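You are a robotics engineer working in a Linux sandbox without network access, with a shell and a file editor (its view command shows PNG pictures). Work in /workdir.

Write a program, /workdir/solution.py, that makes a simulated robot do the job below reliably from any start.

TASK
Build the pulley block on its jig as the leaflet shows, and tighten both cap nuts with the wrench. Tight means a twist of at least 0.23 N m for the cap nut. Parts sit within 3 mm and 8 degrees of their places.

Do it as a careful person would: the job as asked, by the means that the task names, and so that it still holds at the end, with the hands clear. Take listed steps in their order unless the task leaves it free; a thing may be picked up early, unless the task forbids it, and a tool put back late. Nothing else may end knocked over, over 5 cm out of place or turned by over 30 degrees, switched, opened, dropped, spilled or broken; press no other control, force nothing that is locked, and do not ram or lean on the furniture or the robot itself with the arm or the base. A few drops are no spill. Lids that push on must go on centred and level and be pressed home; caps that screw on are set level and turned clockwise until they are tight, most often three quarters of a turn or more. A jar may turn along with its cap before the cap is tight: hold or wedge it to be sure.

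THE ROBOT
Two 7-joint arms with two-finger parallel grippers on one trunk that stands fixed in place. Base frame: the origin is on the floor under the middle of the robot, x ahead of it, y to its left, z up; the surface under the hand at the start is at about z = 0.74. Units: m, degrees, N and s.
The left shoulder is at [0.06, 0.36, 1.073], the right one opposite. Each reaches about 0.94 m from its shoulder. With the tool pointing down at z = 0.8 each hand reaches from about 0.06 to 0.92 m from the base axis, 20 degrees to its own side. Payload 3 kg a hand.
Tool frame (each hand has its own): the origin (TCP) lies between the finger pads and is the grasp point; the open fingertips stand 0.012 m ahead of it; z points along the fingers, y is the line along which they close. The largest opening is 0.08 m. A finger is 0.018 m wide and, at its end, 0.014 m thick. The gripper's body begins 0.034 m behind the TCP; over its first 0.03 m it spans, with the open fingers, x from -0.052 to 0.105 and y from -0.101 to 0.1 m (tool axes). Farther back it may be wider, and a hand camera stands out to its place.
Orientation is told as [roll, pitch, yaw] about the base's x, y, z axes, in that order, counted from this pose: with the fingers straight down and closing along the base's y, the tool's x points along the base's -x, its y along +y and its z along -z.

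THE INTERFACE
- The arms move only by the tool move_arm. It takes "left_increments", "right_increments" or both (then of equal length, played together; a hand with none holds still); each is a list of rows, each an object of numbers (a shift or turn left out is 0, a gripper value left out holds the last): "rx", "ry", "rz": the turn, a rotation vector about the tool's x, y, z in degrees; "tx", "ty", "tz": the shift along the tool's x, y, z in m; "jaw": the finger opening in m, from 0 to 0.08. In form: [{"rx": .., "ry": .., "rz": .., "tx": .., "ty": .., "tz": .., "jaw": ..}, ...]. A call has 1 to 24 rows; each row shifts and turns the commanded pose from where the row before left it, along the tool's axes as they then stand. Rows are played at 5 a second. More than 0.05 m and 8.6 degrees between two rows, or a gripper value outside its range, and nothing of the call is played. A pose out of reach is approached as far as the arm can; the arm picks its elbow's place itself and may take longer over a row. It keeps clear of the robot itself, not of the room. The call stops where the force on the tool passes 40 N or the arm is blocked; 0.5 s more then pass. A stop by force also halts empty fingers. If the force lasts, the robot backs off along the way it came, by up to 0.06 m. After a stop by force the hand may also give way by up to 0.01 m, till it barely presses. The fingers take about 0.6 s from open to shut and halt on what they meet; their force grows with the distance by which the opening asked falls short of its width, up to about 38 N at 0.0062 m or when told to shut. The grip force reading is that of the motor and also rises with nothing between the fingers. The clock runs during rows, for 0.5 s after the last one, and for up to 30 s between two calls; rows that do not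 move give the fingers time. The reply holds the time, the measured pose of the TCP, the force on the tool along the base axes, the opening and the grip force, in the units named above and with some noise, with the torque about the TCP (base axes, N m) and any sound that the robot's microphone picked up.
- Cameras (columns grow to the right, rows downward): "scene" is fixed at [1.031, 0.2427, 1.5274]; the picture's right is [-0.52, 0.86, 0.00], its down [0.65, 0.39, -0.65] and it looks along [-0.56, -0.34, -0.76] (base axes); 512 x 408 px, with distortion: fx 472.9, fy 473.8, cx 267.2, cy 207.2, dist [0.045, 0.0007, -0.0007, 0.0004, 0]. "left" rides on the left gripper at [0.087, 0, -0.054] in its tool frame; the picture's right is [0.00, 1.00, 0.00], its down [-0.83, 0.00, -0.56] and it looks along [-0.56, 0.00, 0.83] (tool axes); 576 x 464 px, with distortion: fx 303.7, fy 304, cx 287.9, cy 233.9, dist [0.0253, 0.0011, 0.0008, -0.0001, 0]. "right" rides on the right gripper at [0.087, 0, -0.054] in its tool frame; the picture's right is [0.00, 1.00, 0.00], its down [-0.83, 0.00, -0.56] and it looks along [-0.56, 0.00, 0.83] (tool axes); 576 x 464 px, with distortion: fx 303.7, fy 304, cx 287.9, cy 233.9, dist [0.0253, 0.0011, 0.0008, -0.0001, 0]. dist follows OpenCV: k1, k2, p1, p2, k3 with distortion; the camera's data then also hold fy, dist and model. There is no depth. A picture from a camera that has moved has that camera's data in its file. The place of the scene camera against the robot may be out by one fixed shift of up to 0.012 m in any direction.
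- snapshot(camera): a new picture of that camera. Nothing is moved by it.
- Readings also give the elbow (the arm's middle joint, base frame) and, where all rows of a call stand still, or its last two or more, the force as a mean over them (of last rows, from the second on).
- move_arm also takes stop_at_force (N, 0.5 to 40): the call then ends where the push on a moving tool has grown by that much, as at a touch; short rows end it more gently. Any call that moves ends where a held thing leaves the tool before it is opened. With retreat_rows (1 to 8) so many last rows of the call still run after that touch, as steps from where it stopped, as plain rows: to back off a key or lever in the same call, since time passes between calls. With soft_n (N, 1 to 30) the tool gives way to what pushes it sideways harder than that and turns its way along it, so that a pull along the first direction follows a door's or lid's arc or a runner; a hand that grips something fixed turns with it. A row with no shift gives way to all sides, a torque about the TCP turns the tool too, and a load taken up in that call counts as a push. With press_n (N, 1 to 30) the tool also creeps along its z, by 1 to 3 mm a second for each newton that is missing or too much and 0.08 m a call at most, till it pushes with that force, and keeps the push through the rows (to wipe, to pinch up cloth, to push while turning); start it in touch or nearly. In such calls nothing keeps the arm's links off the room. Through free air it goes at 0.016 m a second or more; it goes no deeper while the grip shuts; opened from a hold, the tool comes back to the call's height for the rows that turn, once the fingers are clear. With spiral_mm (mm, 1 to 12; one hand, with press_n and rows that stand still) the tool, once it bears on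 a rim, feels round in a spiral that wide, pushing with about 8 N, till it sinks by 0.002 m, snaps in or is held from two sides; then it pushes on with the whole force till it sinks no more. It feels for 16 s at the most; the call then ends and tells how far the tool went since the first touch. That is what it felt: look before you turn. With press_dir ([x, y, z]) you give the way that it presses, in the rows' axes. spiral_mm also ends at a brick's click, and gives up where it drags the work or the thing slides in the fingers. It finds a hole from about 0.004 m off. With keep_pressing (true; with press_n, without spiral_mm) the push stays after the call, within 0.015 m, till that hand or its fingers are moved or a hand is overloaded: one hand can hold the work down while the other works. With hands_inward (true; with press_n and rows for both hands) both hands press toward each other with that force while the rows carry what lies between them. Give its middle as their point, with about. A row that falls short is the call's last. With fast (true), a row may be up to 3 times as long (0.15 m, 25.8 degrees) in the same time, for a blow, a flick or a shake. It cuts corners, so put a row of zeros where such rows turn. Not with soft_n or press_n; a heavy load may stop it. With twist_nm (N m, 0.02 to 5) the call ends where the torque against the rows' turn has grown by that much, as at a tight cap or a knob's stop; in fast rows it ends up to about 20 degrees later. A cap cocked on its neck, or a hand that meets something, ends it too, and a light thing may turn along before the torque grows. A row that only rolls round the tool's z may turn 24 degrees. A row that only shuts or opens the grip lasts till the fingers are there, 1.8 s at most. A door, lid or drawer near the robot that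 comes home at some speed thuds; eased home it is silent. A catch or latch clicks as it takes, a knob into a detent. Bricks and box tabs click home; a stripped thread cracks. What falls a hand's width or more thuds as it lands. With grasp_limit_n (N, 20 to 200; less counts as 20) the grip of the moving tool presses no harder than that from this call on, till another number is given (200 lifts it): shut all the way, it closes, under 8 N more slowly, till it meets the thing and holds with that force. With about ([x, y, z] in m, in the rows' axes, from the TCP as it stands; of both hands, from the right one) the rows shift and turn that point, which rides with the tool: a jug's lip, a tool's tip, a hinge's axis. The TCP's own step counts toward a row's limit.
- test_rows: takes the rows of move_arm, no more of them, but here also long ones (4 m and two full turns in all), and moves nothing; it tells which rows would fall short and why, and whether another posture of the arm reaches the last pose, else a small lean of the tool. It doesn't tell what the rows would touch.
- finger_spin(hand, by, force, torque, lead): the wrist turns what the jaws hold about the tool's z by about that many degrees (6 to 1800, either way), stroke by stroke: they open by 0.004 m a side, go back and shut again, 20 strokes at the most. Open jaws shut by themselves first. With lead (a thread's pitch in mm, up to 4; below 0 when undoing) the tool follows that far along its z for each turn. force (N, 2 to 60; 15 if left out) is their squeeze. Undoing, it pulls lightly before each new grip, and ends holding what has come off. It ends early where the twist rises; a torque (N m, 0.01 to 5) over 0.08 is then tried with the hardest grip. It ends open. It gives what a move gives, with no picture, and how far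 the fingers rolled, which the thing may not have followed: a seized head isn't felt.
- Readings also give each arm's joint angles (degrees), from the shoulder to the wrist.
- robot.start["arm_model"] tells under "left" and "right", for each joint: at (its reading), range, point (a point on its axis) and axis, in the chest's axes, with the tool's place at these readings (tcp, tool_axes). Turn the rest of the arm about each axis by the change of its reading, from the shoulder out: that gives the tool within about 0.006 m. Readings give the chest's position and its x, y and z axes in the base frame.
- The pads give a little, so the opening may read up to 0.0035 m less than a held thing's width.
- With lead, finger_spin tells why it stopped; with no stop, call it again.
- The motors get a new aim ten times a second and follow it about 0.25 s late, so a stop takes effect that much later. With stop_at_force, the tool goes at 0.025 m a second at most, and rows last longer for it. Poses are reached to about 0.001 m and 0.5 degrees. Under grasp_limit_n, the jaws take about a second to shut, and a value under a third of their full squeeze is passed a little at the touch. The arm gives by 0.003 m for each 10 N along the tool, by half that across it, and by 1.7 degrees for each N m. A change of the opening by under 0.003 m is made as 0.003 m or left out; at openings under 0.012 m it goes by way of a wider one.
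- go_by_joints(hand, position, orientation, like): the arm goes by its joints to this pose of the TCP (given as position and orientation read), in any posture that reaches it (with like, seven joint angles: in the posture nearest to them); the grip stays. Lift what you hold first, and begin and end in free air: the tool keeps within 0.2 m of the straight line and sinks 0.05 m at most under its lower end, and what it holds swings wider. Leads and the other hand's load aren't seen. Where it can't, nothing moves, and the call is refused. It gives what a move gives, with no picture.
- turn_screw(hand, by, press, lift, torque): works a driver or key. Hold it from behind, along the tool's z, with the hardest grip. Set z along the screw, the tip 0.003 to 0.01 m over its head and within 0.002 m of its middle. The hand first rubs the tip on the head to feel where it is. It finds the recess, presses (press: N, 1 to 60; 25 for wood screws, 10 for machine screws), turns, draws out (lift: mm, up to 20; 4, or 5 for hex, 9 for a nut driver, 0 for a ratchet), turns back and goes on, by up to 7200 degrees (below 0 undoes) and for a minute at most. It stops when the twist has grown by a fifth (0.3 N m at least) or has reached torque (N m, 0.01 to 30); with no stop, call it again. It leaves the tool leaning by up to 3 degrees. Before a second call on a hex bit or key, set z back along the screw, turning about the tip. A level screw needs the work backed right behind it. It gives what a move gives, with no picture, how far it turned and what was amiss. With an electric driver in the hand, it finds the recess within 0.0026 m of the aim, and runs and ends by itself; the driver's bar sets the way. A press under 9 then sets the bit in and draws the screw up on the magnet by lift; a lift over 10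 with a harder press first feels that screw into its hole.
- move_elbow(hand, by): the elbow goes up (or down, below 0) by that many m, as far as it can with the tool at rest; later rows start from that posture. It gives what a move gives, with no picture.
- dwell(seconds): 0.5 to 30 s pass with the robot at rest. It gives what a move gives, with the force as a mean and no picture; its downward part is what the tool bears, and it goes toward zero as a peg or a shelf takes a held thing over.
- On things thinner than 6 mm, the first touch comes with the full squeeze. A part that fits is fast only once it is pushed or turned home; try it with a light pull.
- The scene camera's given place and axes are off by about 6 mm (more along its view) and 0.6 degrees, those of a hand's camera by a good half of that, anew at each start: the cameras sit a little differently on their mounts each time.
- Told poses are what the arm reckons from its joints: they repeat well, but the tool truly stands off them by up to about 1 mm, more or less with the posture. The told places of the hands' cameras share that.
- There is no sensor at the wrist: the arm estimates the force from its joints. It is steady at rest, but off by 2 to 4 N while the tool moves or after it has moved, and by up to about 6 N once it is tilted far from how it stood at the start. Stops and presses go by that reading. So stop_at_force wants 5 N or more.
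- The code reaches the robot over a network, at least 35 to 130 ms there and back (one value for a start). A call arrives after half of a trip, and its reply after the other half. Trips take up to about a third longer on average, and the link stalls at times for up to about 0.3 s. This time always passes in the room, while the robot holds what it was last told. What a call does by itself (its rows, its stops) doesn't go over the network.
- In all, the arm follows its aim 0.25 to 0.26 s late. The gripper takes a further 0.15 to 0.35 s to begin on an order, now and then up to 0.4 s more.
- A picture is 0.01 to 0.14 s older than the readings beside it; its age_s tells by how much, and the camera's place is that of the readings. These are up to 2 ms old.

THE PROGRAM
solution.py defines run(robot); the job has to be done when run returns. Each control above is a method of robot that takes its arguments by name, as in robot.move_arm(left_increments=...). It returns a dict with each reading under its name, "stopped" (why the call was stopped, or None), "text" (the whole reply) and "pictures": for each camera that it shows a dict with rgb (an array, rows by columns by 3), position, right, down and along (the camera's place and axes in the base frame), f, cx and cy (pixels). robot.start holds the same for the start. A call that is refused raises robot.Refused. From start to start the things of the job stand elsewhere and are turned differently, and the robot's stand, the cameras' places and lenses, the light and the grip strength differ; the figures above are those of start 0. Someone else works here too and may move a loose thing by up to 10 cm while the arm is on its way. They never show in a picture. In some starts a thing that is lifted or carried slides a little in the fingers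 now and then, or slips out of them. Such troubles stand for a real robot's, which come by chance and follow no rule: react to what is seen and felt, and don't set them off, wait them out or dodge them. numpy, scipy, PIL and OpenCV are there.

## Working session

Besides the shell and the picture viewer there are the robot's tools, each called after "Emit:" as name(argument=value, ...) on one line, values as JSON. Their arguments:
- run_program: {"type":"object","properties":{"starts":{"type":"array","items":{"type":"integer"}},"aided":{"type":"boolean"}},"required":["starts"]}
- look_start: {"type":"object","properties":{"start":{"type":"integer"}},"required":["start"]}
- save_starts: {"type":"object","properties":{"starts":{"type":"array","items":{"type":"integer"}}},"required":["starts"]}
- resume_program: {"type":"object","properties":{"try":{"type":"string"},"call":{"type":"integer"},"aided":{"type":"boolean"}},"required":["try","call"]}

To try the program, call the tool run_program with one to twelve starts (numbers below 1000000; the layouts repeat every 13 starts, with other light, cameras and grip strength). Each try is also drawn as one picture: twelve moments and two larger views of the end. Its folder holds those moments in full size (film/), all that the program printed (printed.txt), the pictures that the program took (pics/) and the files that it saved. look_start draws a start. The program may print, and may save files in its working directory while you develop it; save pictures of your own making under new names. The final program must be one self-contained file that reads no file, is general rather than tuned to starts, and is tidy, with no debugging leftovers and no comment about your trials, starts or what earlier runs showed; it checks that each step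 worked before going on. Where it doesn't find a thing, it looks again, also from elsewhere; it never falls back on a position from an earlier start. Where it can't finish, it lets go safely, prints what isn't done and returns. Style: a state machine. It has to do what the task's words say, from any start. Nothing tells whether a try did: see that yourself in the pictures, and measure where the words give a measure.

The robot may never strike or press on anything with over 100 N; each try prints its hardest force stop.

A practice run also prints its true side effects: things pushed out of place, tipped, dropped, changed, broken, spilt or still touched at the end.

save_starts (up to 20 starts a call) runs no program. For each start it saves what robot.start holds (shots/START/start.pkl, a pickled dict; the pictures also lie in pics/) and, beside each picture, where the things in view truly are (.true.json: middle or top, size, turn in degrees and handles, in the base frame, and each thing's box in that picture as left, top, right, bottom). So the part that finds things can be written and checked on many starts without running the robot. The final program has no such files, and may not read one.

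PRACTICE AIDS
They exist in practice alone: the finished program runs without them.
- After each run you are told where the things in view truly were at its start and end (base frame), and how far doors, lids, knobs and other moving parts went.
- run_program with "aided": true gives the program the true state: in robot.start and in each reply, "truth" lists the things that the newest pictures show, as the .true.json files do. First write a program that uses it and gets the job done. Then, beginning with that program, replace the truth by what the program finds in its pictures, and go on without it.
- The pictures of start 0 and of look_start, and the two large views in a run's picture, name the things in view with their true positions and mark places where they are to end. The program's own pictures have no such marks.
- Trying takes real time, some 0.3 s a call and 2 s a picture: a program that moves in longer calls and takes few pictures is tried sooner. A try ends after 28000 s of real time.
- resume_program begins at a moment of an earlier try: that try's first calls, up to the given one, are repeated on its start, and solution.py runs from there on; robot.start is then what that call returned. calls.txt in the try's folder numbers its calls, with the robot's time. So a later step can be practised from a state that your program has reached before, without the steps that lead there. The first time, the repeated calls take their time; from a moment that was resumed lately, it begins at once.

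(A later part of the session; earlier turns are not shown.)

View /tmp/m0.png

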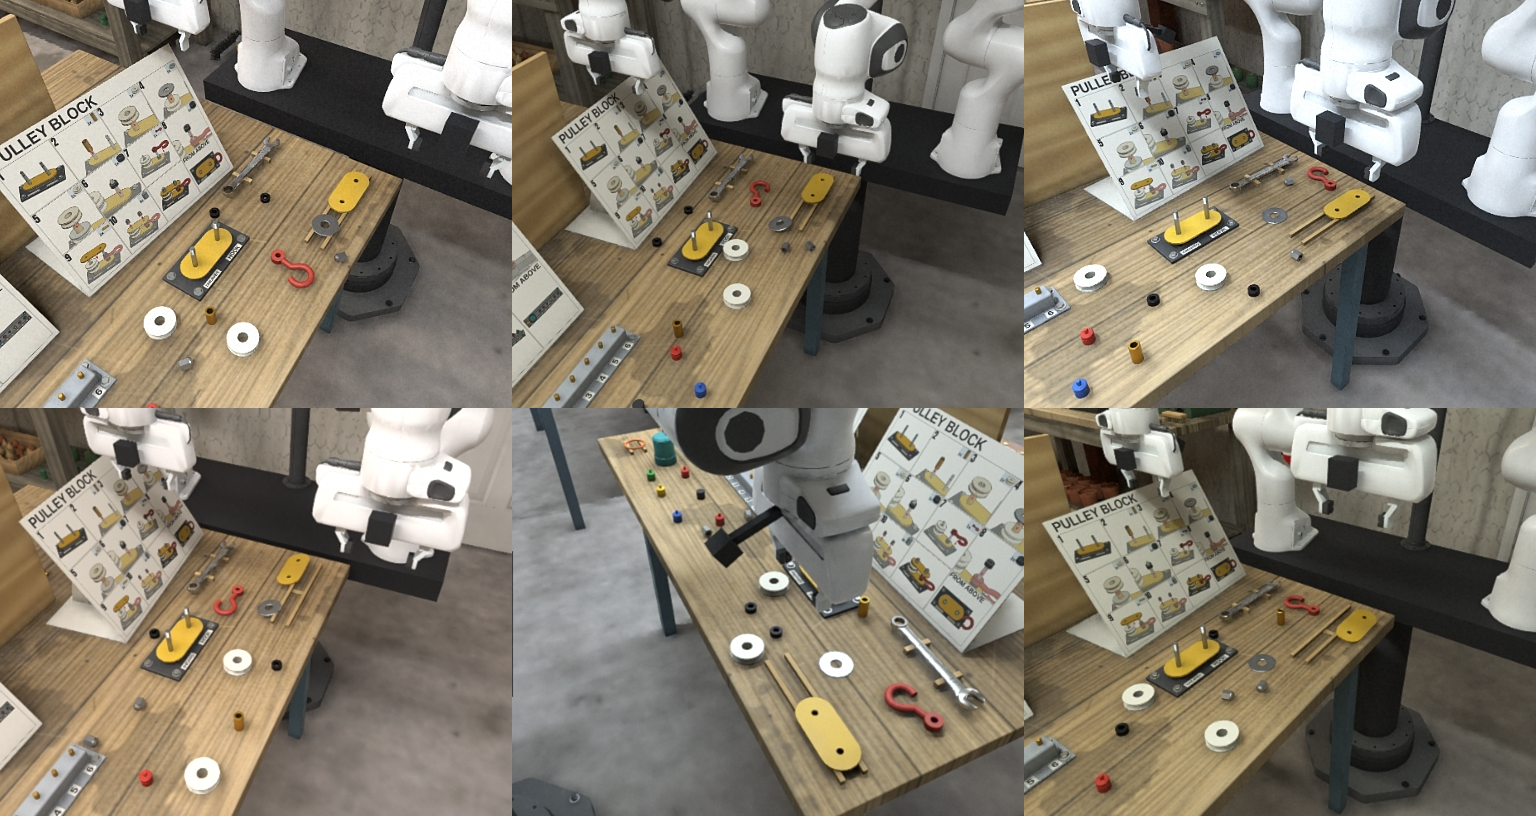

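View /tmp/m1.png

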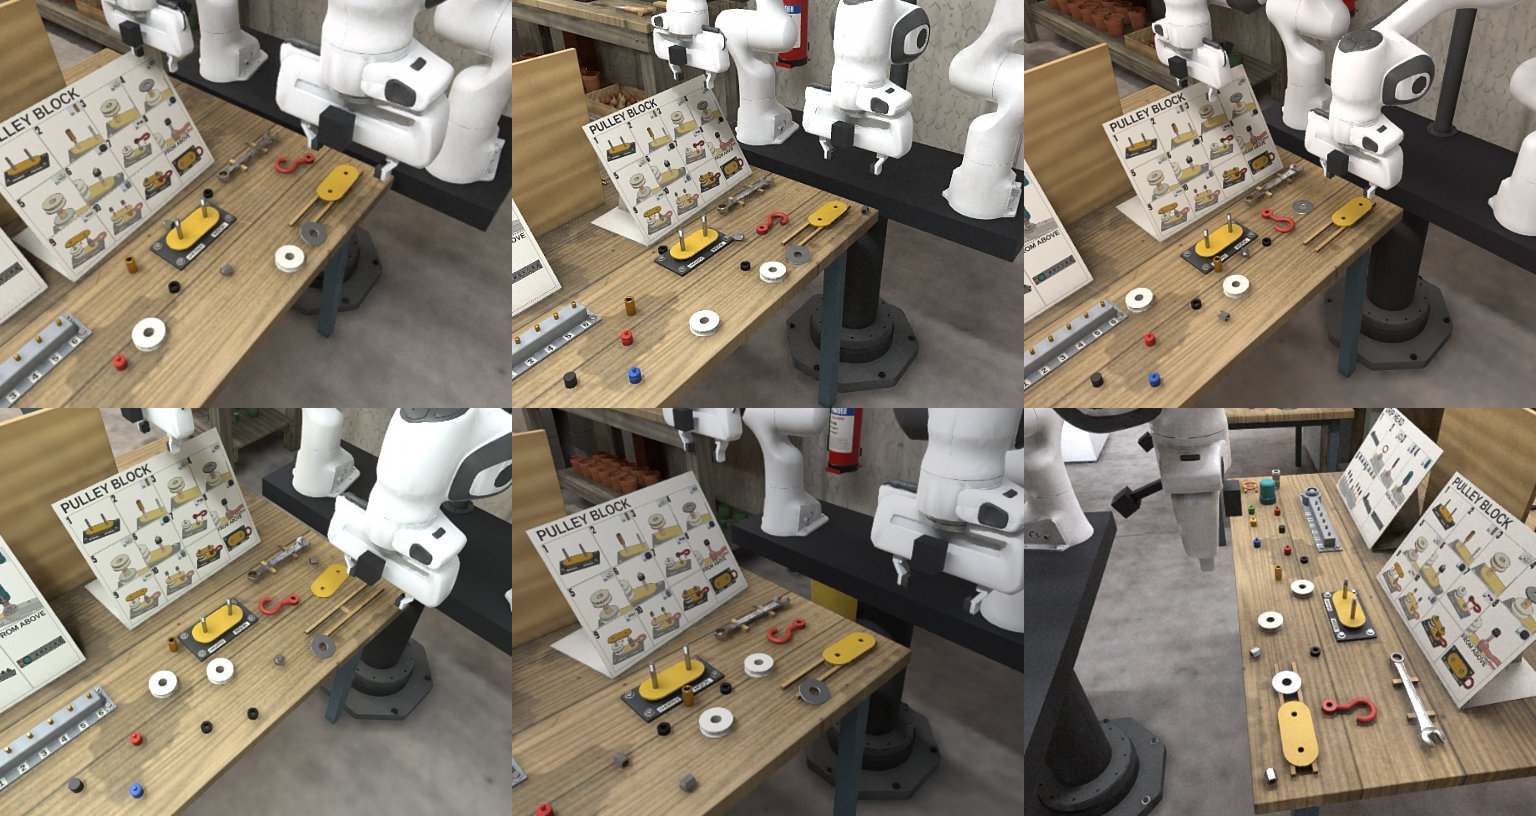

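```bash
mkdir -p /workdir/dev; cd /workdir; cat > dev/base.py <<'EOF'
import numpy as np, cv2, pickle, time
from scipy.spatial.transform import Rotation as Rot
R0 = np.diag([-1., 1., -1.])
def rpy2R(o): return Rot.from_euler('xyz', o, degrees=True).as_matrix() @ R0
def R2rpy(R): return Rot.from_matrix(R @ R0).as_euler('xyz', degrees=True)
class Bot:
    def __init__(s, robot):
        s.r = robot; s.last = robot.start; s.n = 0
    def pose(s, h):
        return np.array(s.last[h+'_position'], float), rpy2R(s.last[h+'_orientation'])
    def rows(s, h, p, R, step=0.045, ang=8.0, start=None):
        p0, Ra = start or s.pose(h)
        rv = Rot.from_matrix(Ra.T @ R).as_rotvec()
        n = int(max(1, np.ceil(np.linalg.norm(p-p0)/step), np.ceil(np.degrees(np.linalg.norm(rv))/ang)))
        out = []; Rc = Ra
        for i in range(n):
            t = Rc.T @ (p-p0)/n; w = np.degrees(rv)/n
            out.append(dict(tx=t[0], ty=t[1], tz=t[2], rx=w[0], ry=w[1], rz=w[2]))
            Rc = Rc @ Rot.from_rotvec(rv/n).as_matrix()
        return [{k: float(v) for k, v in r.items()} for r in out]
    def call(s, name, **kw):
        s.last = getattr(s.r, name)(**kw)
        return s.last
    def move(s, h, p, R, step=0.045, ang=8.0, jaw=None, **kw):
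        rows = s.rows(h, np.array(p, float), R, step, ang)
        if jaw is not None: rows[0]['jaw'] = jaw
        for i in range(0, len(rows), 24):
            s.call('move_arm', **{h+'_increments': rows[i:i+24]}, **kw)
            if s.last['stopped']: print('STOP', s.last['stopped']); break
        return s.last
    def snap(s, cam, name):
        d = s.r.snapshot(camera=cam)
        pic = d['pictures'][cam]
        pickle.dump(dict(pic=pic, rd={k: v for k, v in d.items() if k != 'pictures'}), open(name+'.pkl', 'wb'))
        return pic
EOF
cat > dev/e1.py <<'EOF'
def run(robot):
    b = Bot(robot)
    r = b.move('right', [0.35,-0.5,1.15], rpy2R([0,0,0]))
    print(r['text']); print(r.keys(), r['pictures'].keys())
    R = rpy2R([-30,0,0]) @ R0 @ rpy2R([0,0,-90])
    R = Rot.from_euler('x',-30,degrees=True).as_matrix() @ rpy2R([0,0,-90])
    for i,(x,y,z) in enumerate([(0.6,-0.08,0.94),(0.72,-0.19,0.93),(0.6,-0.19,0.93),(0.48,-0.19,0.93),(0.48,-0.16,0.85),(0.6,-0.16,0.85),(0.72,-0.16,0.85)]):
        r = b.move('left', [x,y,z], R)
        print(r['text'])
        b.snap('left', f'leaf{i}')
    b.move('left',[0.6,-0.05,0.95], rpy2R([0,0,0]))
    for i,(x,y,z) in enumerate([(0.62,-0.1,0.86),(0.57,0.03,0.82),(0.5,0.093,0.80),(0.44,0.03,0.82),(0.32,0.03,0.83),(0.45,-0.17,0.83),(0.33,-0.17,0.83),(0.75,-0.03,0.84)]):
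        r = b.move('left', [x,y,z], rpy2R([0,0,0]))
        print(r['left_position'], r['left_joint angles'], r['time_s'])
        b.snap('left', f'part{i}')
EOF
cat dev/base.py dev/e1.py > solution.py
```

```text
(no output)
```

Emit:
run_program(starts=[0], aided=true)

```text
start 0: the program ran to its end; ended at 33 s after 32 calls; force stops 0; side effects: none; picture: runs/002_start0/film.png
truly, at the start (base frame, m): long axle sleeve middle [0.744, -0.045, 0.758], turned -119.0 degrees; nylon sheave middle [0.797, -0.117, 0.748], turned 146.0 degrees; short collar middle [0.448, -0.115, 0.746], turned 88.0 degrees; nylon sheave middle [0.747, 0.024, 0.748], turned -42.0 degrees; short collar middle [0.54, -0.184, 0.746], turned -81.0 degrees; divider disc middle [0.451, 0.032, 0.751], turned -180.0 degrees; cheek plate middle [0.34, 0.035, 0.752], turned 180.0 degrees; lifting hook middle [0.577, 0.025, 0.747], turned 79.0 degrees; cap nut middle [0.505, 0.093, 0.748], turned -44.0 degrees; cap nut middle [0.832, -0.033, 0.748], turned 145.0 degrees; leaflet middle [0.606, -0.341, 0.873], turned 175.0 degrees; wrench middle [0.385, -0.19, 0.755], turned -180.0 degrees; ignition lead boot middle [0.565, -0.563, 0.747], turned 180.0 degrees; ignition lead boot middle [0.625, -0.563, 0.747], turned 180.0 degrees
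truly, at the end (base frame, m): long axle sleeve middle [0.744, -0.045, 0.758], turned -119.0 degrees; nylon sheave middle [0.797, -0.117, 0.748], turned 146.0 degrees; short collar middle [0.448, -0.115, 0.746], turned 88.0 degrees; nylon sheave middle [0.747, 0.024, 0.748], turned -42.0 degrees; short collar middle [0.54, -0.184, 0.746], turned -81.0 degrees; divider disc middle [0.451, 0.032, 0.751], turned -180.0 degrees; cheek plate middle [0.34, 0.035, 0.752], turned 180.0 degrees; lifting hook middle [0.577, 0.025, 0.747], turned 79.0 degrees; cap nut middle [0.505, 0.093, 0.748], turned -44.0 degrees; cap nut middle [0.832, -0.033, 0.748], turned 145.0 degrees; red dripper middle [0.92, -0.03, 0.754], turned 180.0 degrees; blue dripper middle [0.97, 0.05, 0.754], turned 180.0 degrees; blanking cap middle [1.04, -0.03, 0.75], turned 180.0 degrees; leaflet middle [0.606, -0.341, 0.873], turned 175.0 degrees; yellow dripper middle [1.09, 0.05, 0.754], turned 180.0 degrees; wrench middle [0.385, -0.19, 0.755], turned -180.0 degrees
que: [-0.02, -0.14, -0.04]
right_width: 0.08
right_grasp_force: 0.1
right_joint angles: [-10.0, -44.9, -12.1, 145.9, -8.7, 78.5, -16.9]
right_elbow: [-0.106, -0.3482, 1.3539]
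left joints allow a turn about the tool's z of: [200.0, -210.0]
chest position: [0.0, 0.0002, 1.0734]
chest axes: [[1.0, 0.0, -0.0001], [0.0, 1.0, -0.0001], [0.0001, 0.0001, 1.0]]
time_s: 14.0
left_position: [0.5989, -0.1603, 0.8515]
left_orientation: [0.2, -30.1, -89.9]
left_wrist_force: [-0.2, -1.6, -0.8]
left_ft_torque: [-0.01, 0.19, -0.1]
left_width: 0.08
left_grasp_force: 0.1
left_joint angles: [25.0, 46.2, 20.3, 93.1, 21.5, 25.2, -71.1]
left_elbow: [0.3031, 0.2149, 1.2358]
right_position: [0.3498, -0.4999, 1.1504]
right_orientation: [0.0, 0.0, 0.0]
right_wrist_force: [-0.1, -0.2, 1.6]
right_ft_torque: [0.01, -0.16, -0.06]
right_width: 0.08
right_grasp_force: 0.1
right_joint angles: [-10.0, -44.9, -12.1, 145.9, -8.7, 78.5, -16.9]
right_elbow: [-0.106, -0.3482, 1.3539]
left joints allow a turn about the tool's z of: [180.0, -210.0]
chest position: [-0.0001, 0.0001, 1.0734]
chest axes: [[1.0, 0.0, 0.0], [0.0, 1.0, 0.0], [0.0, 0.0, 1.0]]
time_s: 16.0
left_position: [0.7205, -0.1592, 0.8492]
left_orientation: [-0.2, -29.9, -89.9]
left_wrist_force: [-0.5, -1.0, -1.7]
left_ft_torque: [0.18, 0.02, -0.03]
left_width: 0.08
left_grasp_force: 0.0
left_joint angles: [26.0, 66.6, 16.1, 53.6, 15.0, 46.0, -68.6]
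left_elbow: [0.3387, 0.1989, 1.1261]
right_position: [0.3498, -0.5, 1.1503]
right_orientation: [0.0, 0.0, 0.0]
right_wrist_force: [-0.6, 0.3, 1.2]
right_ft_torque: [-0.06, -0.19, -0.04]
right_width: 0.08
right_grasp_force: 0.1
right_joint angles: [-10.0, -44.9, -12.1, 145.9, -8.7, 78.5, -16.9]
right_elbow: [-0.106, -0.3482, 1.3539]
left joints allow a turn about the tool's z of: [150.0, -200.0]
chest position: [-0.0001, 0.0001, 1.0734]
chest axes: [[1.0, 0.0, 0.0], [0.0, 1.0, 0.0], [0.0, 0.0, 1.0]]
[0.6204, -0.0995, 0.8598] [50.5, 46.3, -14.5, 82.3, 13.3, 53.0, 32.2] 20.7
[0.5698, 0.0299, 0.8204] [49.2, 32.8, -16.3, 114.2, 15.9, 34.8, 22.2] 22.2
[0.4998, 0.0928, 0.7999] [50.0, 24.9, -16.6, 133.1, 15.8, 23.9, 20.3] 24.2
[0.4395, 0.029, 0.8201] [59.0, 20.3, -16.2, 136.2, 13.2, 24.7, 31.8] 25.5
[0.3209, 0.0308, 0.8304] [69.0, 8.9, -15.9, 152.4, 7.3, 19.1, 46.5] 26.7
[0.4492, -0.1711, 0.8299] [65.3, 38.3, -12.6, 101.3, 12.0, 42.0, 46.4] 28.6
[0.3306, -0.1685, 0.8292] [74.4, 29.2, -11.4, 117.7, 10.2, 33.6, 56.0] 29.9
[0.7499, -0.0325, 0.8407] [35.6, 66.1, -12.4, 48.4, 12.7, 66.5, 25.1] 32.6
```

```bash
cd /workdir; ls -R runs/002_start0 | head -100; head -60 runs/002_start0/printed.txt; cat runs/002_start0/calls.txt | head
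```

```text
runs/002_start0:
calls.txt
film
film.png
leaf0.pkl
leaf1.pkl
leaf2.pkl
leaf3.pkl
leaf4.pkl
leaf5.pkl
leaf6.pkl
part0.pkl
part1.pkl
part2.pkl
part3.pkl
part4.pkl
part5.pkl
part6.pkl
part7.pkl
pics
printed.txt
solution.py

runs/002_start0/film:
00_0s.png
01_7s.png
02_7s.png
03_14s.png
04_14s.png
05_19s.png
06_19s.png
07_25s.png
08_25s.png
09_33s.png
10_33s.png
11_33s.png

runs/002_start0/pics:
000_left.json
000_left.png
000_right.json
000_right.png
000_scene.json
000_scene.png
003_left.json
003_left.png
006_left.json
006_left.png
008_left.json
008_left.png
010_left.json
010_left.png
012_left.json
012_left.png
015_left.json
015_left.png
017_left.json
017_left.png
021_left.json
021_left.png
023_left.json
023_left.png
025_left.json
025_left.png
028_left.json
028_left.png
030_left.json
030_left.png
032_left.json
032_left.png
034_left.json
034_left.png
037_left.json
037_left.png
time_s: 1.8
left_position: [0.5176, 0.2136, 1.0942]
left_orientation: [-0.1, 0.1, 0.0]
left_wrist_force: [0.5, -0.6, 0.5]
left_ft_torque: [0.01, 0.12, 0.07]
left_width: 0.08
left_grasp_force: 0.1
left_joint angles: [10.8, -12.6, 6.5, 129.1, 1.7, 63.5, 16.4]
left_elbow: [0.069, 0.349, 1.399]
right_position: [0.3499, -0.5001, 1.1504]
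right_orientation: [0.2, -0.2, 0.0]
right_wrist_force: [-0.2, 0.2, 0.6]
right_ft_torque: [0.03, -0.18, -0.09]
right_width: 0.08
right_grasp_force: 0.1
right_joint angles: [-10.0, -45.0, -12.3, 145.9, -8.6, 78.4, -17.0]
right_elbow: [-0.107, -0.348, 1.353]
right joints allow a turn about the tool's z of: [210.0, -250.0]
chest position: [0.0001, 0.0002, 1.0734]
chest axes: [[1.0, -0.0001, -0.0002], [0.0001, 1.0, -0.0001], [0.0002, 0.0001, 1.0]]
dict_keys(['stopped', 'text', 'time_s', 'left_position', 'left_orientation', 'left_wrist_force', 'left_ft_torque', 'left_width', 'left_grasp_force', 'left_joint angles', 'left_elbow', 'right_position', 'right_orientation', 'right_wrist_force', 'right_ft_torque', 'right_width', 'right_grasp_force', 'right_joint angles', 'right_elbow', "right joints allow a turn about the tool's z of", 'chest position', 'chest axes', 'truth', 'pictures']) dict_keys([])
time_s: 4.9
left_position: [0.5996, -0.0803, 0.9396]
left_orientation: [0.3, -30.0, -90.4]
left_wrist_force: [-1.0, -0.8, -1.9]
left_ft_torque: [-0.09, 0.13, -0.03]
left_width: 0.08
left_grasp_force: 0.1
left_joint angles: [15.6, 29.6, 23.0, 106.0, 26.1, 31.4, -76.8]
left_elbow: [0.265, 0.2689, 1.3098]
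right_position: [0.3498, -0.5003, 1.1503]
right_orientation: [0.0, 0.0, -0.1]
right_wrist_force: [-0.5, -0.2, 0.6]
right_ft_torque: [0.1, -0.11, -0.03]
right_width: 0.08
right_grasp_force: 0.0
right_joint angles: [-10.0, -44.9, -12.1, 145.9, -8.7, 78.5, -16.9]
right_elbow: [-0.106, -0.3482, 1.3539]
left joints allow a turn about the tool's z of: [180.0, -210.0]
chest position: [0.0, 0.0, 1.0734]
chest axes: [[1.0, -0.0001, -0.0001], [0.0001, 1.0, 0.0001], [0.0001, -0.0001, 1.0]]
time_s: 7.3
left_position: [0.7213, -0.1887, 0.9303]
left_orientation: [0.0, -29.8, -89.7]
left_wrist_force: [0.0, -1.8, -1.2]
left_ft_torque: [0.05, 0.29, 0.0]
left_width: 0.08
left_grasp_force: 0.1
left_joint angles: [29.2, 66.5, 15.4, 41.9, 12.6, 55.8, -62.0]
left_elbow: [0.3299, 0.1841, 1.126]
right_position: [0.3498, -0.4999, 1.1504]
right_orientation: [0.0, 0.0, 0.0]
right_wrist_force: [-0.9, 1.2, 2.3]
right_ft_torque: [-0.16, -0.16, -0.19]
right_width: 0.08
right_grasp_force: 0.0
right_joint angles: [-10.0, -44.9, -12.1, 145.9, -8.7, 78.5, -16.9]
right_elbow: [-0.106, -0.3482, 1.3539]
left joints allow a turn about the tool's z of: [150.0, -190.0]
chest position: [-0.0001, 0.0001, 1.0734]
1 1.8 s move_arm
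2 4.9 s move_arm
3 5.0 s snapshot
4 7.3 s move_arm
5 7.4 s snapshot
6 9.4 s move_arm
7 9.5 s snapshot
8 10.7 s move_arm
9 10.8 s snapshot
10 11.9 s move_arm
```

```bash
cd /workdir/runs/002_start0; python3 -c "
import pickle,cv2,numpy as np
def L(n): return pickle.load(open(n+'.pkl','rb'))['pic']['rgb'][::-1,::-1,::-1]
cv2.imwrite('/tmp/a.png',cv2.resize(L('leaf0'),None,fx=2.5,fy=2.5,interpolation=cv2.INTER_CUBIC))
cv2.imwrite('/tmp/b.png',np.vstack([np.hstack([L('leaf%d'%i) for i in (1,2,3)]),np.hstack([L('leaf%d'%i) for i in (6,5,4)])]))
cv2.imwrite('/tmp/c.png',np.vstack([np.hstack([L('part%d'%i) for i in (0,1,2)]),np.hstack([L('part%d'%i) for i in (3,4,5)]),np.hstack([L('part%d'%i) for i in (6,7,7)])]))
"
```

```text
(no output)
```

View /tmp/a.png

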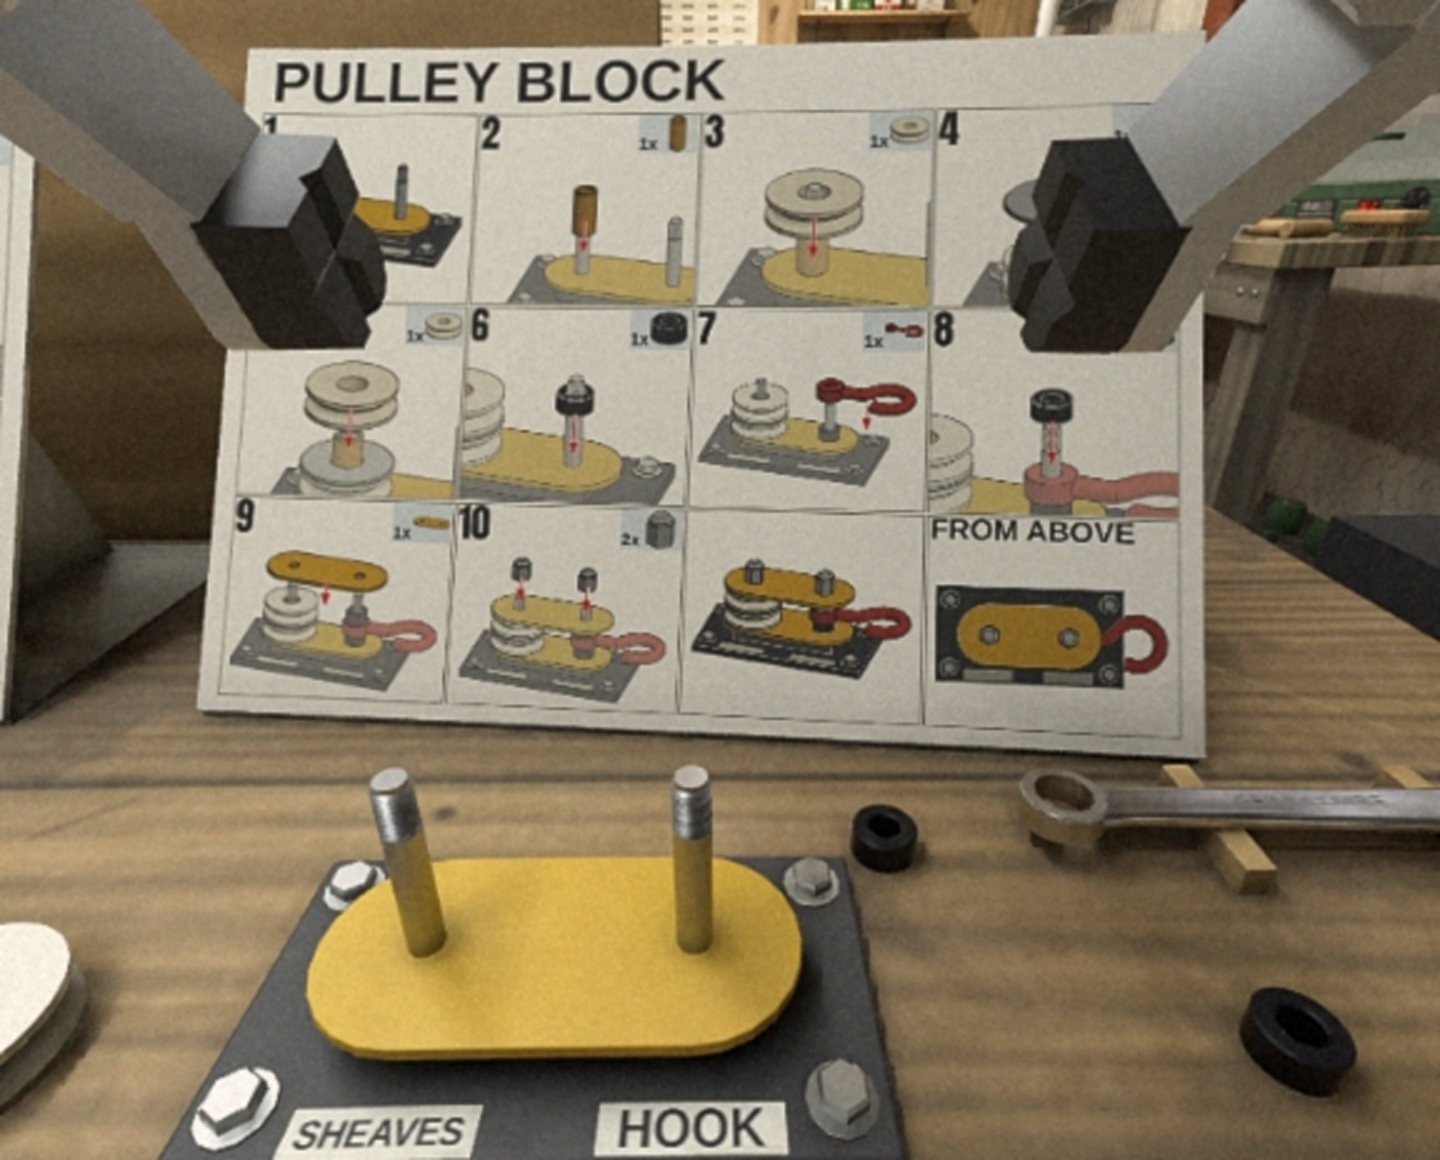

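View /tmp/b.png

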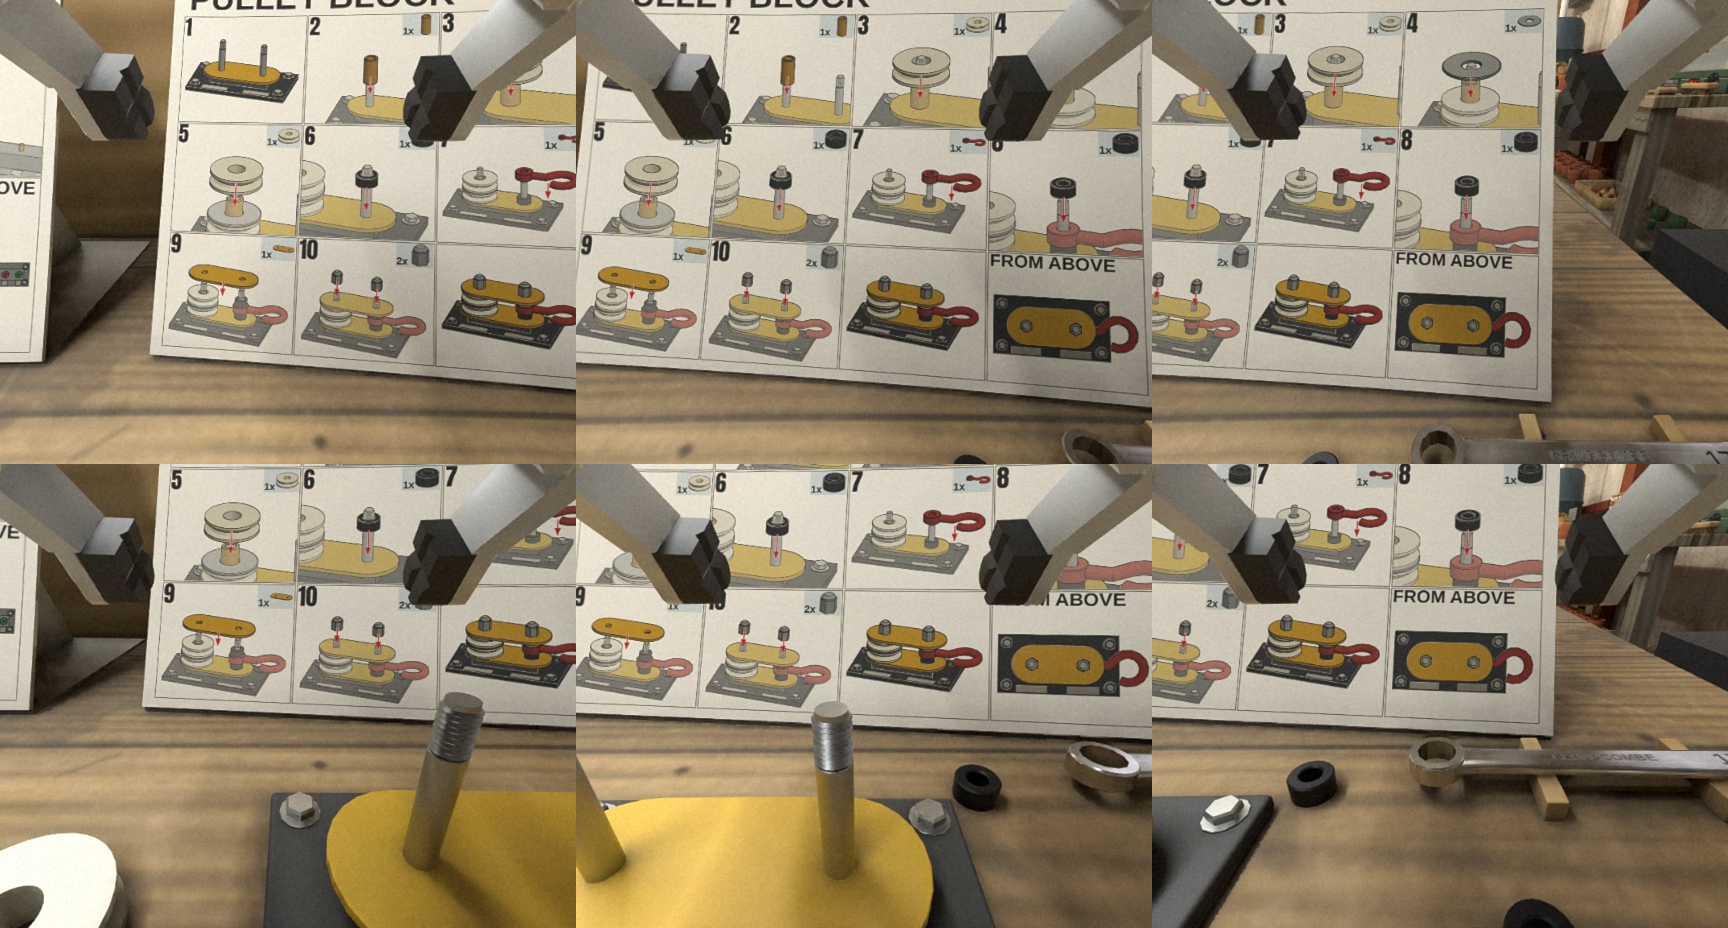

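View /tmp/c.png

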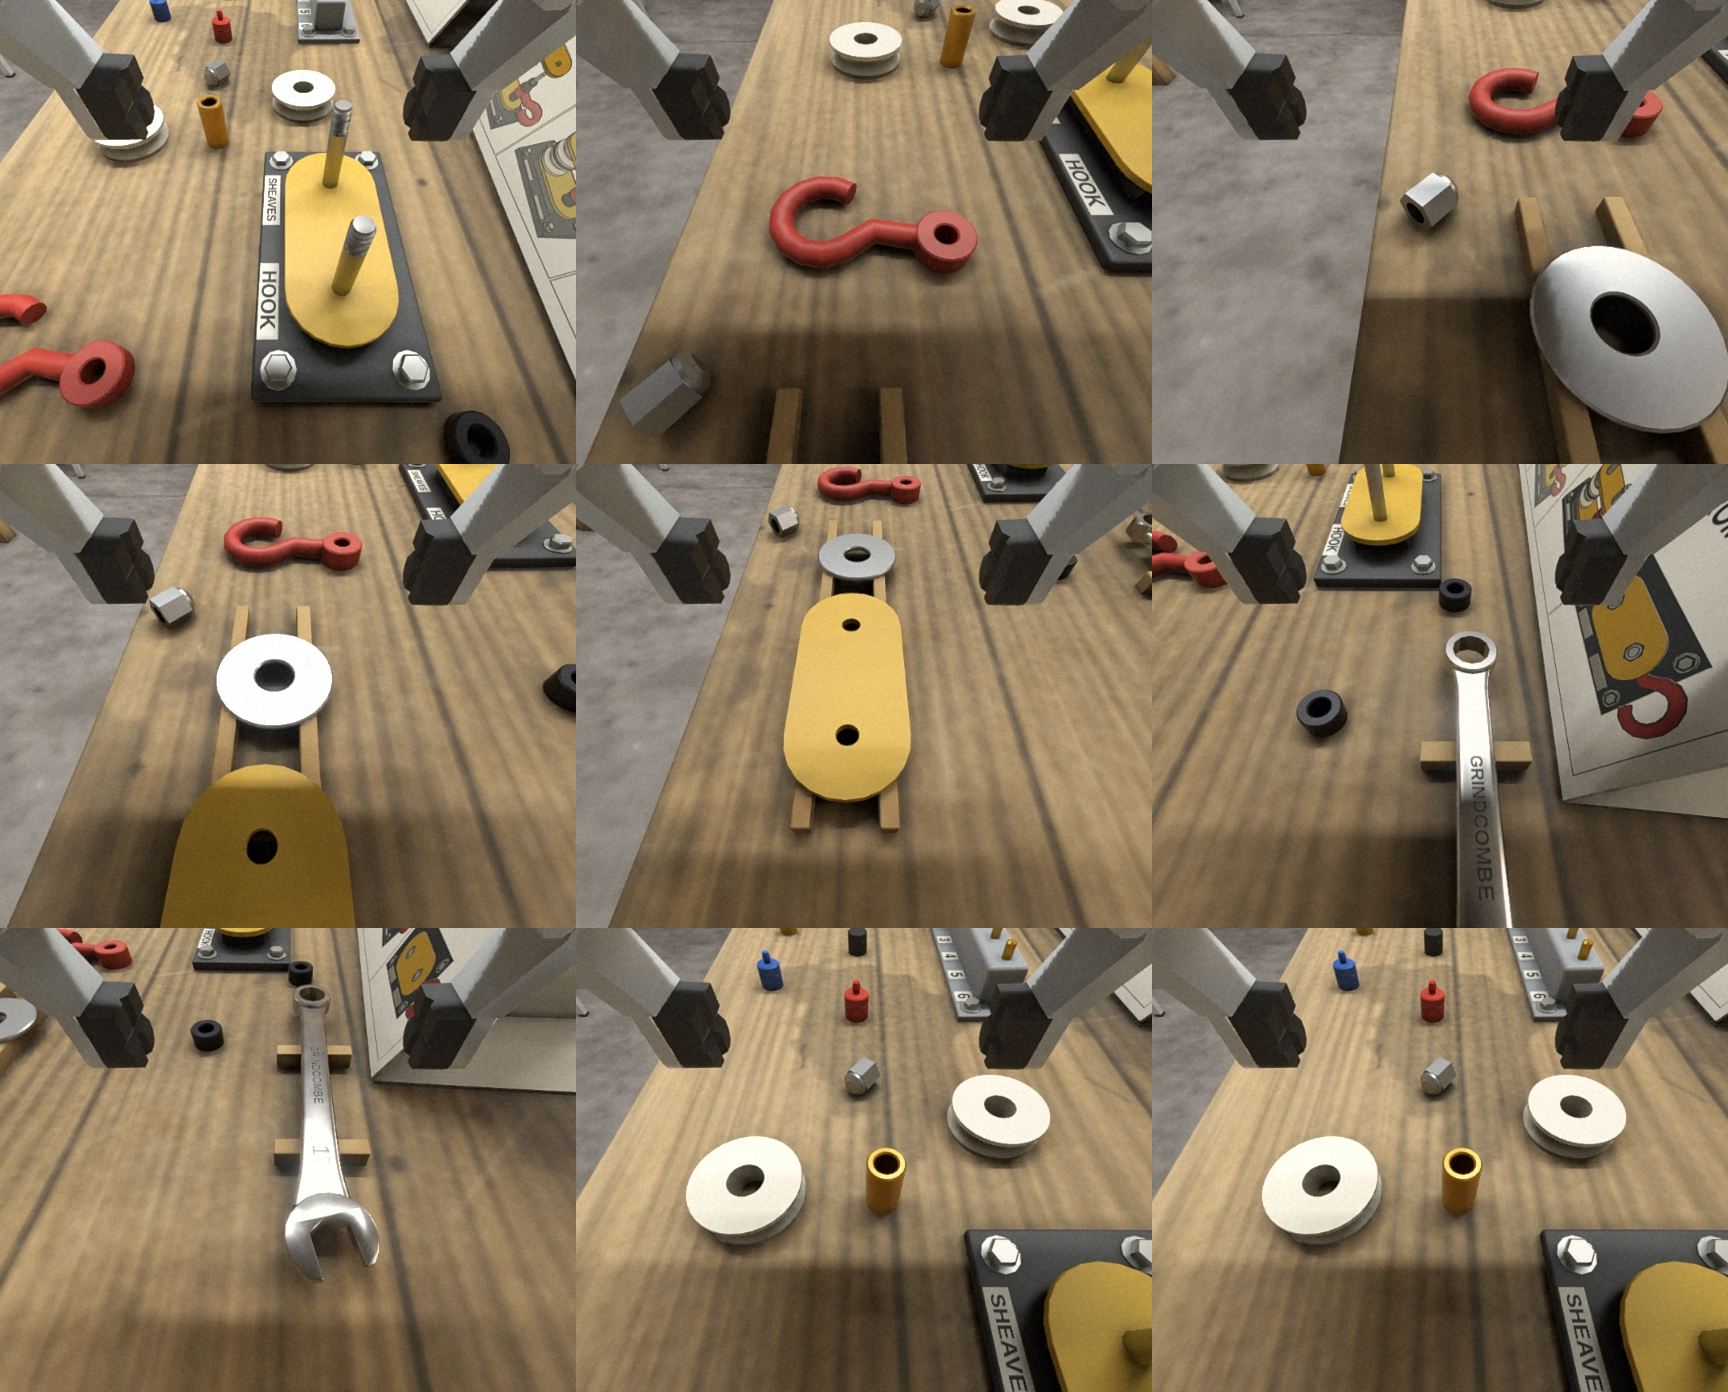

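```bash
cd /workdir; python3 -c "
import pickle
d=pickle.load(open('runs/002_start0/part2.pkl','rb'))
print(d['rd']['truth']); print({k:v for k,v in d['pic'].items() if k!='rgb'}); print(d['rd']['text'][:300])
"
cat > dev/e2.py <<'EOF'
def look_R(cam_pos, target, up):
    """tool pose whose camera at cam_pos looks at target"""
    a = np.array(target,float)-cam_pos; a/=np.linalg.norm(a)
    r = np.cross(np.array(up,float), a); r/=np.linalg.norm(r)
    d = np.cross(a, r)
    Rc = np.column_stack([r,d,a])
    T = np.column_stack([[0,1,0],[-0.827,0,-0.562],[-0.562,0,0.827]])
    R = Rc @ T.T
    return np.array(cam_pos)-R@np.array([0.087,0,-0.054]), R
def run(robot):
    b = Bot(robot)
    b.move('left', [0.5,0.35,1.1], rpy2R([0,0,0]))
    b.move('right', [0.5,-0.05,1.12], rpy2R([0,0,0]))
    p,R = look_R(np.array([0.5,0.30,1.15]), [0.5,-0.05,1.15], [0,0,1])
    p,R = np.array([0.5,0.17,1.07]), Rot.from_euler('x',-56,degrees=True).as_matrix() @ rpy2R([0,0,-90])
    r = b.move('left', p, R); print(r['text'])
    for i,yaw in enumerate([0,45,90,0,-45,-90]):
        r=b.move('right', [0.5,-0.05,1.12], rpy2R([0,0,yaw])); print(r['right_position'], r['right_orientation'], r['left_position'])
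        b.snap('left', f'hand{i}')
    for j,w in enumerate([0.08,0.06,0.04,0.02,0.0]):
        b.call('move_arm', right_increments=[dict(jaw=w),{},{}], left_increments=[dict(jaw=w),{},{}])
        print(b.last['right_width'], b.last['right_grasp_force'], b.last['time_s'])
        b.snap('right', f'jaw{j}')
    b.call('move_arm', right_increments=[dict(jaw=0.03),{},{}], left_increments=[dict(jaw=0.08),{},{}])
    b.move('left', [0.5,0.06,1.03], R)
    for i,yaw in enumerate([-90,-45,0]):
        r=b.move('right', [0.5,-0.05,1.12], rpy2R([0,0,yaw])); print(r['right_position'], r['right_orientation'], r['left_position'], r['stopped'])
        b.snap('left', f'near{i}')
EOF
cat dev/base.py dev/e2.py > solution.py
```

```text
[{'name': 'long axle sleeve', 'centre': [0.744, -0.045, 0.758], 'size': [0.018, 0.017, 0.037], 'yaw': -119.0, 'tilt': 0, 'foot_top_z': [0.74, 0.777]}, {'name': 'nylon sheave', 'centre': [0.797, -0.117, 0.748], 'size': [0.056, 0.056, 0.017], 'yaw': 146.0, 'tilt': 0, 'foot_top_z': [0.74, 0.757]}, {'name': 'short collar', 'centre': [0.448, -0.115, 0.746], 'size': [0.022, 0.021, 0.012], 'yaw': 88.0, 'tilt': 0, 'foot_top_z': [0.74, 0.752]}, {'name': 'nylon sheave', 'centre': [0.747, 0.024, 0.748], 'size': [0.056, 0.056, 0.017], 'yaw': -42.0, 'tilt': 0, 'foot_top_z': [0.74, 0.757]}, {'name': 'short collar', 'centre': [0.54, -0.184, 0.746], 'size': [0.022, 0.021, 0.012], 'yaw': -81.0, 'tilt': 0, 'foot_top_z': [0.74, 0.752]}, {'name': 'divider disc', 'centre': [0.451, 0.032, 0.751], 'size': [0.057, 0.057, 0.003], 'yaw': -180.0, 'tilt': 0, 'foot_top_z': [0.75, 0.753]}, {'name': 'cheek plate', 'centre': [0.34, 0.035, 0.752], 'size': [0.13, 0.058, 0.004], 'yaw': 180.0, 'tilt': 0, 'foot_top_z': [0.75, 0.754]}, {'name': 'lifting hook', 'centre': [0.577, 0.025, 0.747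], 'size': [0.104, 0.061, 0.018], 'yaw': 79.0, 'tilt': 0, 'foot_top_z': [0.737, 0.756]}, {'name': 'cap nut', 'centre': [0.505, 0.093, 0.748], 'size': [0.017, 0.02, 0.021], 'yaw': -44.0, 'tilt': 90, 'foot_top_z': [0.74, 0.757]}, {'name': 'cap nut', 'centre': [0.832, -0.033, 0.748], 'size': [0.017, 0.02, 0.021], 'yaw': 145.0, 'tilt': 90, 'foot_top_z': [0.74, 0.757]}, {'name': 'wrench', 'centre': [0.385, -0.19, 0.755], 'size': [0.215, 0.039, 0.011], 'yaw': -180.0, 'tilt': 2, 'foot_top_z': [0.748, 0.761], 'handles': [[0.384, -0.189, 0.755]]}, {'name': 'leaflet', 'centre': [0.606, -0.341, 0.873], 'size': [0.42, 0.193, 0.265], 'yaw': 175.0, 'tilt': 0, 'foot_top_z': [0.74, 1.005]}, {'name': 'red dripper', 'centre': [0.92, -0.03, 0.754], 'size': [0.02, 0.02, 0.029], 'yaw': 180.0, 'tilt': 0, 'foot_top_z': [0.74, 0.769]}]
{'position': array([0.4119, 0.0922, 0.8546]), 'right': array([3.00e-04, 1.00e+00, 1.08e-02]), 'down': array([ 0.8251, -0.0064,  0.5649]), 'along': array([ 0.5649,  0.0087, -0.8251]), 'f': 303.7, 'cx': 287.9, 'cy': 233.9, 'fy': 304.0, 'dist': array([ 0.0253,  0.0011,  0.0008, -0.0001,  0.    ]), 'model': 'radial', 'age_s': 0.027}
taken
```

Emit:
run_program(starts=[0])

```text
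start 0: the program ran to its end; ended at 34 s after 33 calls; force stops 0; side effects: none; picture: runs/003_start0/film.png
truly, at the start (base frame, m): long axle sleeve middle [0.744, -0.045, 0.758], turned -119.0 degrees; nylon sheave middle [0.797, -0.117, 0.748], turned 146.0 degrees; short collar middle [0.448, -0.115, 0.746], turned 88.0 degrees; nylon sheave middle [0.747, 0.024, 0.748], turned -42.0 degrees; short collar middle [0.54, -0.184, 0.746], turned -81.0 degrees; divider disc middle [0.451, 0.032, 0.751], turned -180.0 degrees; cheek plate middle [0.34, 0.035, 0.752], turned 180.0 degrees; lifting hook middle [0.577, 0.025, 0.747], turned 79.0 degrees; cap nut middle [0.505, 0.093, 0.748], turned -44.0 degrees; cap nut middle [0.832, -0.033, 0.748], turned 145.0 degrees; leaflet middle [0.606, -0.341, 0.873], turned 175.0 degrees; wrench middle [0.385, -0.19, 0.755], turned -180.0 degrees; ignition lead boot middle [0.565, -0.563, 0.747], turned 180.0 degrees; ignition lead boot middle [0.625, -0.563, 0.747], turned 180.0 degrees
truly, at the end (base frame, m): long axle sleeve middle [0.744, -0.045, 0.758], turned -119.0 degrees; nylon sheave middle [0.797, -0.117, 0.748], turned 146.0 degrees; short collar middle [0.448, -0.115, 0.746], turned 88.0 degrees; nylon sheave middle [0.747, 0.024, 0.748], turned -42.0 degrees; short collar middle [0.54, -0.184, 0.746], turned -81.0 degrees; divider disc middle [0.451, 0.032, 0.751], turned -180.0 degrees; cheek plate middle [0.34, 0.035, 0.752], turned 180.0 degrees; lifting hook middle [0.577, 0.025, 0.747], turned 79.0 degrees; cap nut middle [0.505, 0.093, 0.748], turned -44.0 degrees; cap nut middle [0.832, -0.033, 0.748], turned 145.0 degrees; wrench middle [0.385, -0.19, 0.755],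 turned -180.0 degrees; leaflet middle [0.606, -0.341, 0.873], turned 175.0 degrees
time_s: 6.5
left_position: [0.5002, 0.1705, 1.0697]
left_orientation: [0.7, -56.1, -90.6]
left_wrist_force: [-0.6, -1.4, -1.3]
left_ft_torque: [-0.01, 0.46, 0.06]
left_width: 0.08
left_grasp_force: 0.0
left_joint angles: [47.3, -15.5, -38.1, 141.6, 58.6, 56.6, -117.6]
left_elbow: [0.082, 0.411, 1.395]
right_position: [0.4999, -0.0491, 1.1197]
right_orientation: [0.0, 0.0, 0.0]
right_wrist_force: [-0.1, 0.8, 1.4]
right_ft_torque: [-0.03, -0.06, -0.1]
right_width: 0.08
right_grasp_force: 0.0
right_joint angles: [11.0, -3.7, 23.6, 115.3, 1.6, 68.1, 34.0]
right_elbow: [0.108, -0.3169, 1.3929]
left joints allow a turn about the tool's z of: [170.0, -230.0]
chest position: [-0.0002, 0.0002, 1.0734]
chest axes: [[1.0, 0.0, 0.0001], [0.0, 1.0, -0.0001], [-0.0001, 0.0001, 1.0]]
[0.5006, -0.0502, 1.1197] [0.0, 0.0, 0.0] [0.5004, 0.1708, 1.0695]
[0.4996, -0.0502, 1.1207] [0.1, 0.0, 45.1] [0.5004, 0.1708, 1.0695]
[0.4997, -0.0504, 1.12] [0.1, 0.0, 90.2] [0.5004, 0.1708, 1.0695]
[0.4998, -0.0505, 1.1203] [0.0, -0.1, -0.6] [0.5004, 0.1708, 1.0695]
[0.5002, -0.0503, 1.1198] [0.0, -0.2, -44.8] [0.5004, 0.1708, 1.0695]
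[0.4999, -0.0497, 1.1197] [0.0, 0.3, -90.1] [0.5003, 0.1704, 1.0695]
0.08 0.1 19.6
0.06 0.0 21.2
0.04 0.1 22.9
0.0199 0.1 24.6
0.0 29.7 26.2
[0.5008, -0.0504, 1.1203] [-0.3, 0.0, -90.1] [0.5, 0.0595, 1.0296] None
[0.5001, -0.0496, 1.1193] [0.3, 0.0, -44.7] [0.5001, 0.0595, 1.0296] None
[0.4994, -0.05, 1.119] [-0.5, -0.1, 0.0] [0.4997, 0.0596, 1.0299] None
```

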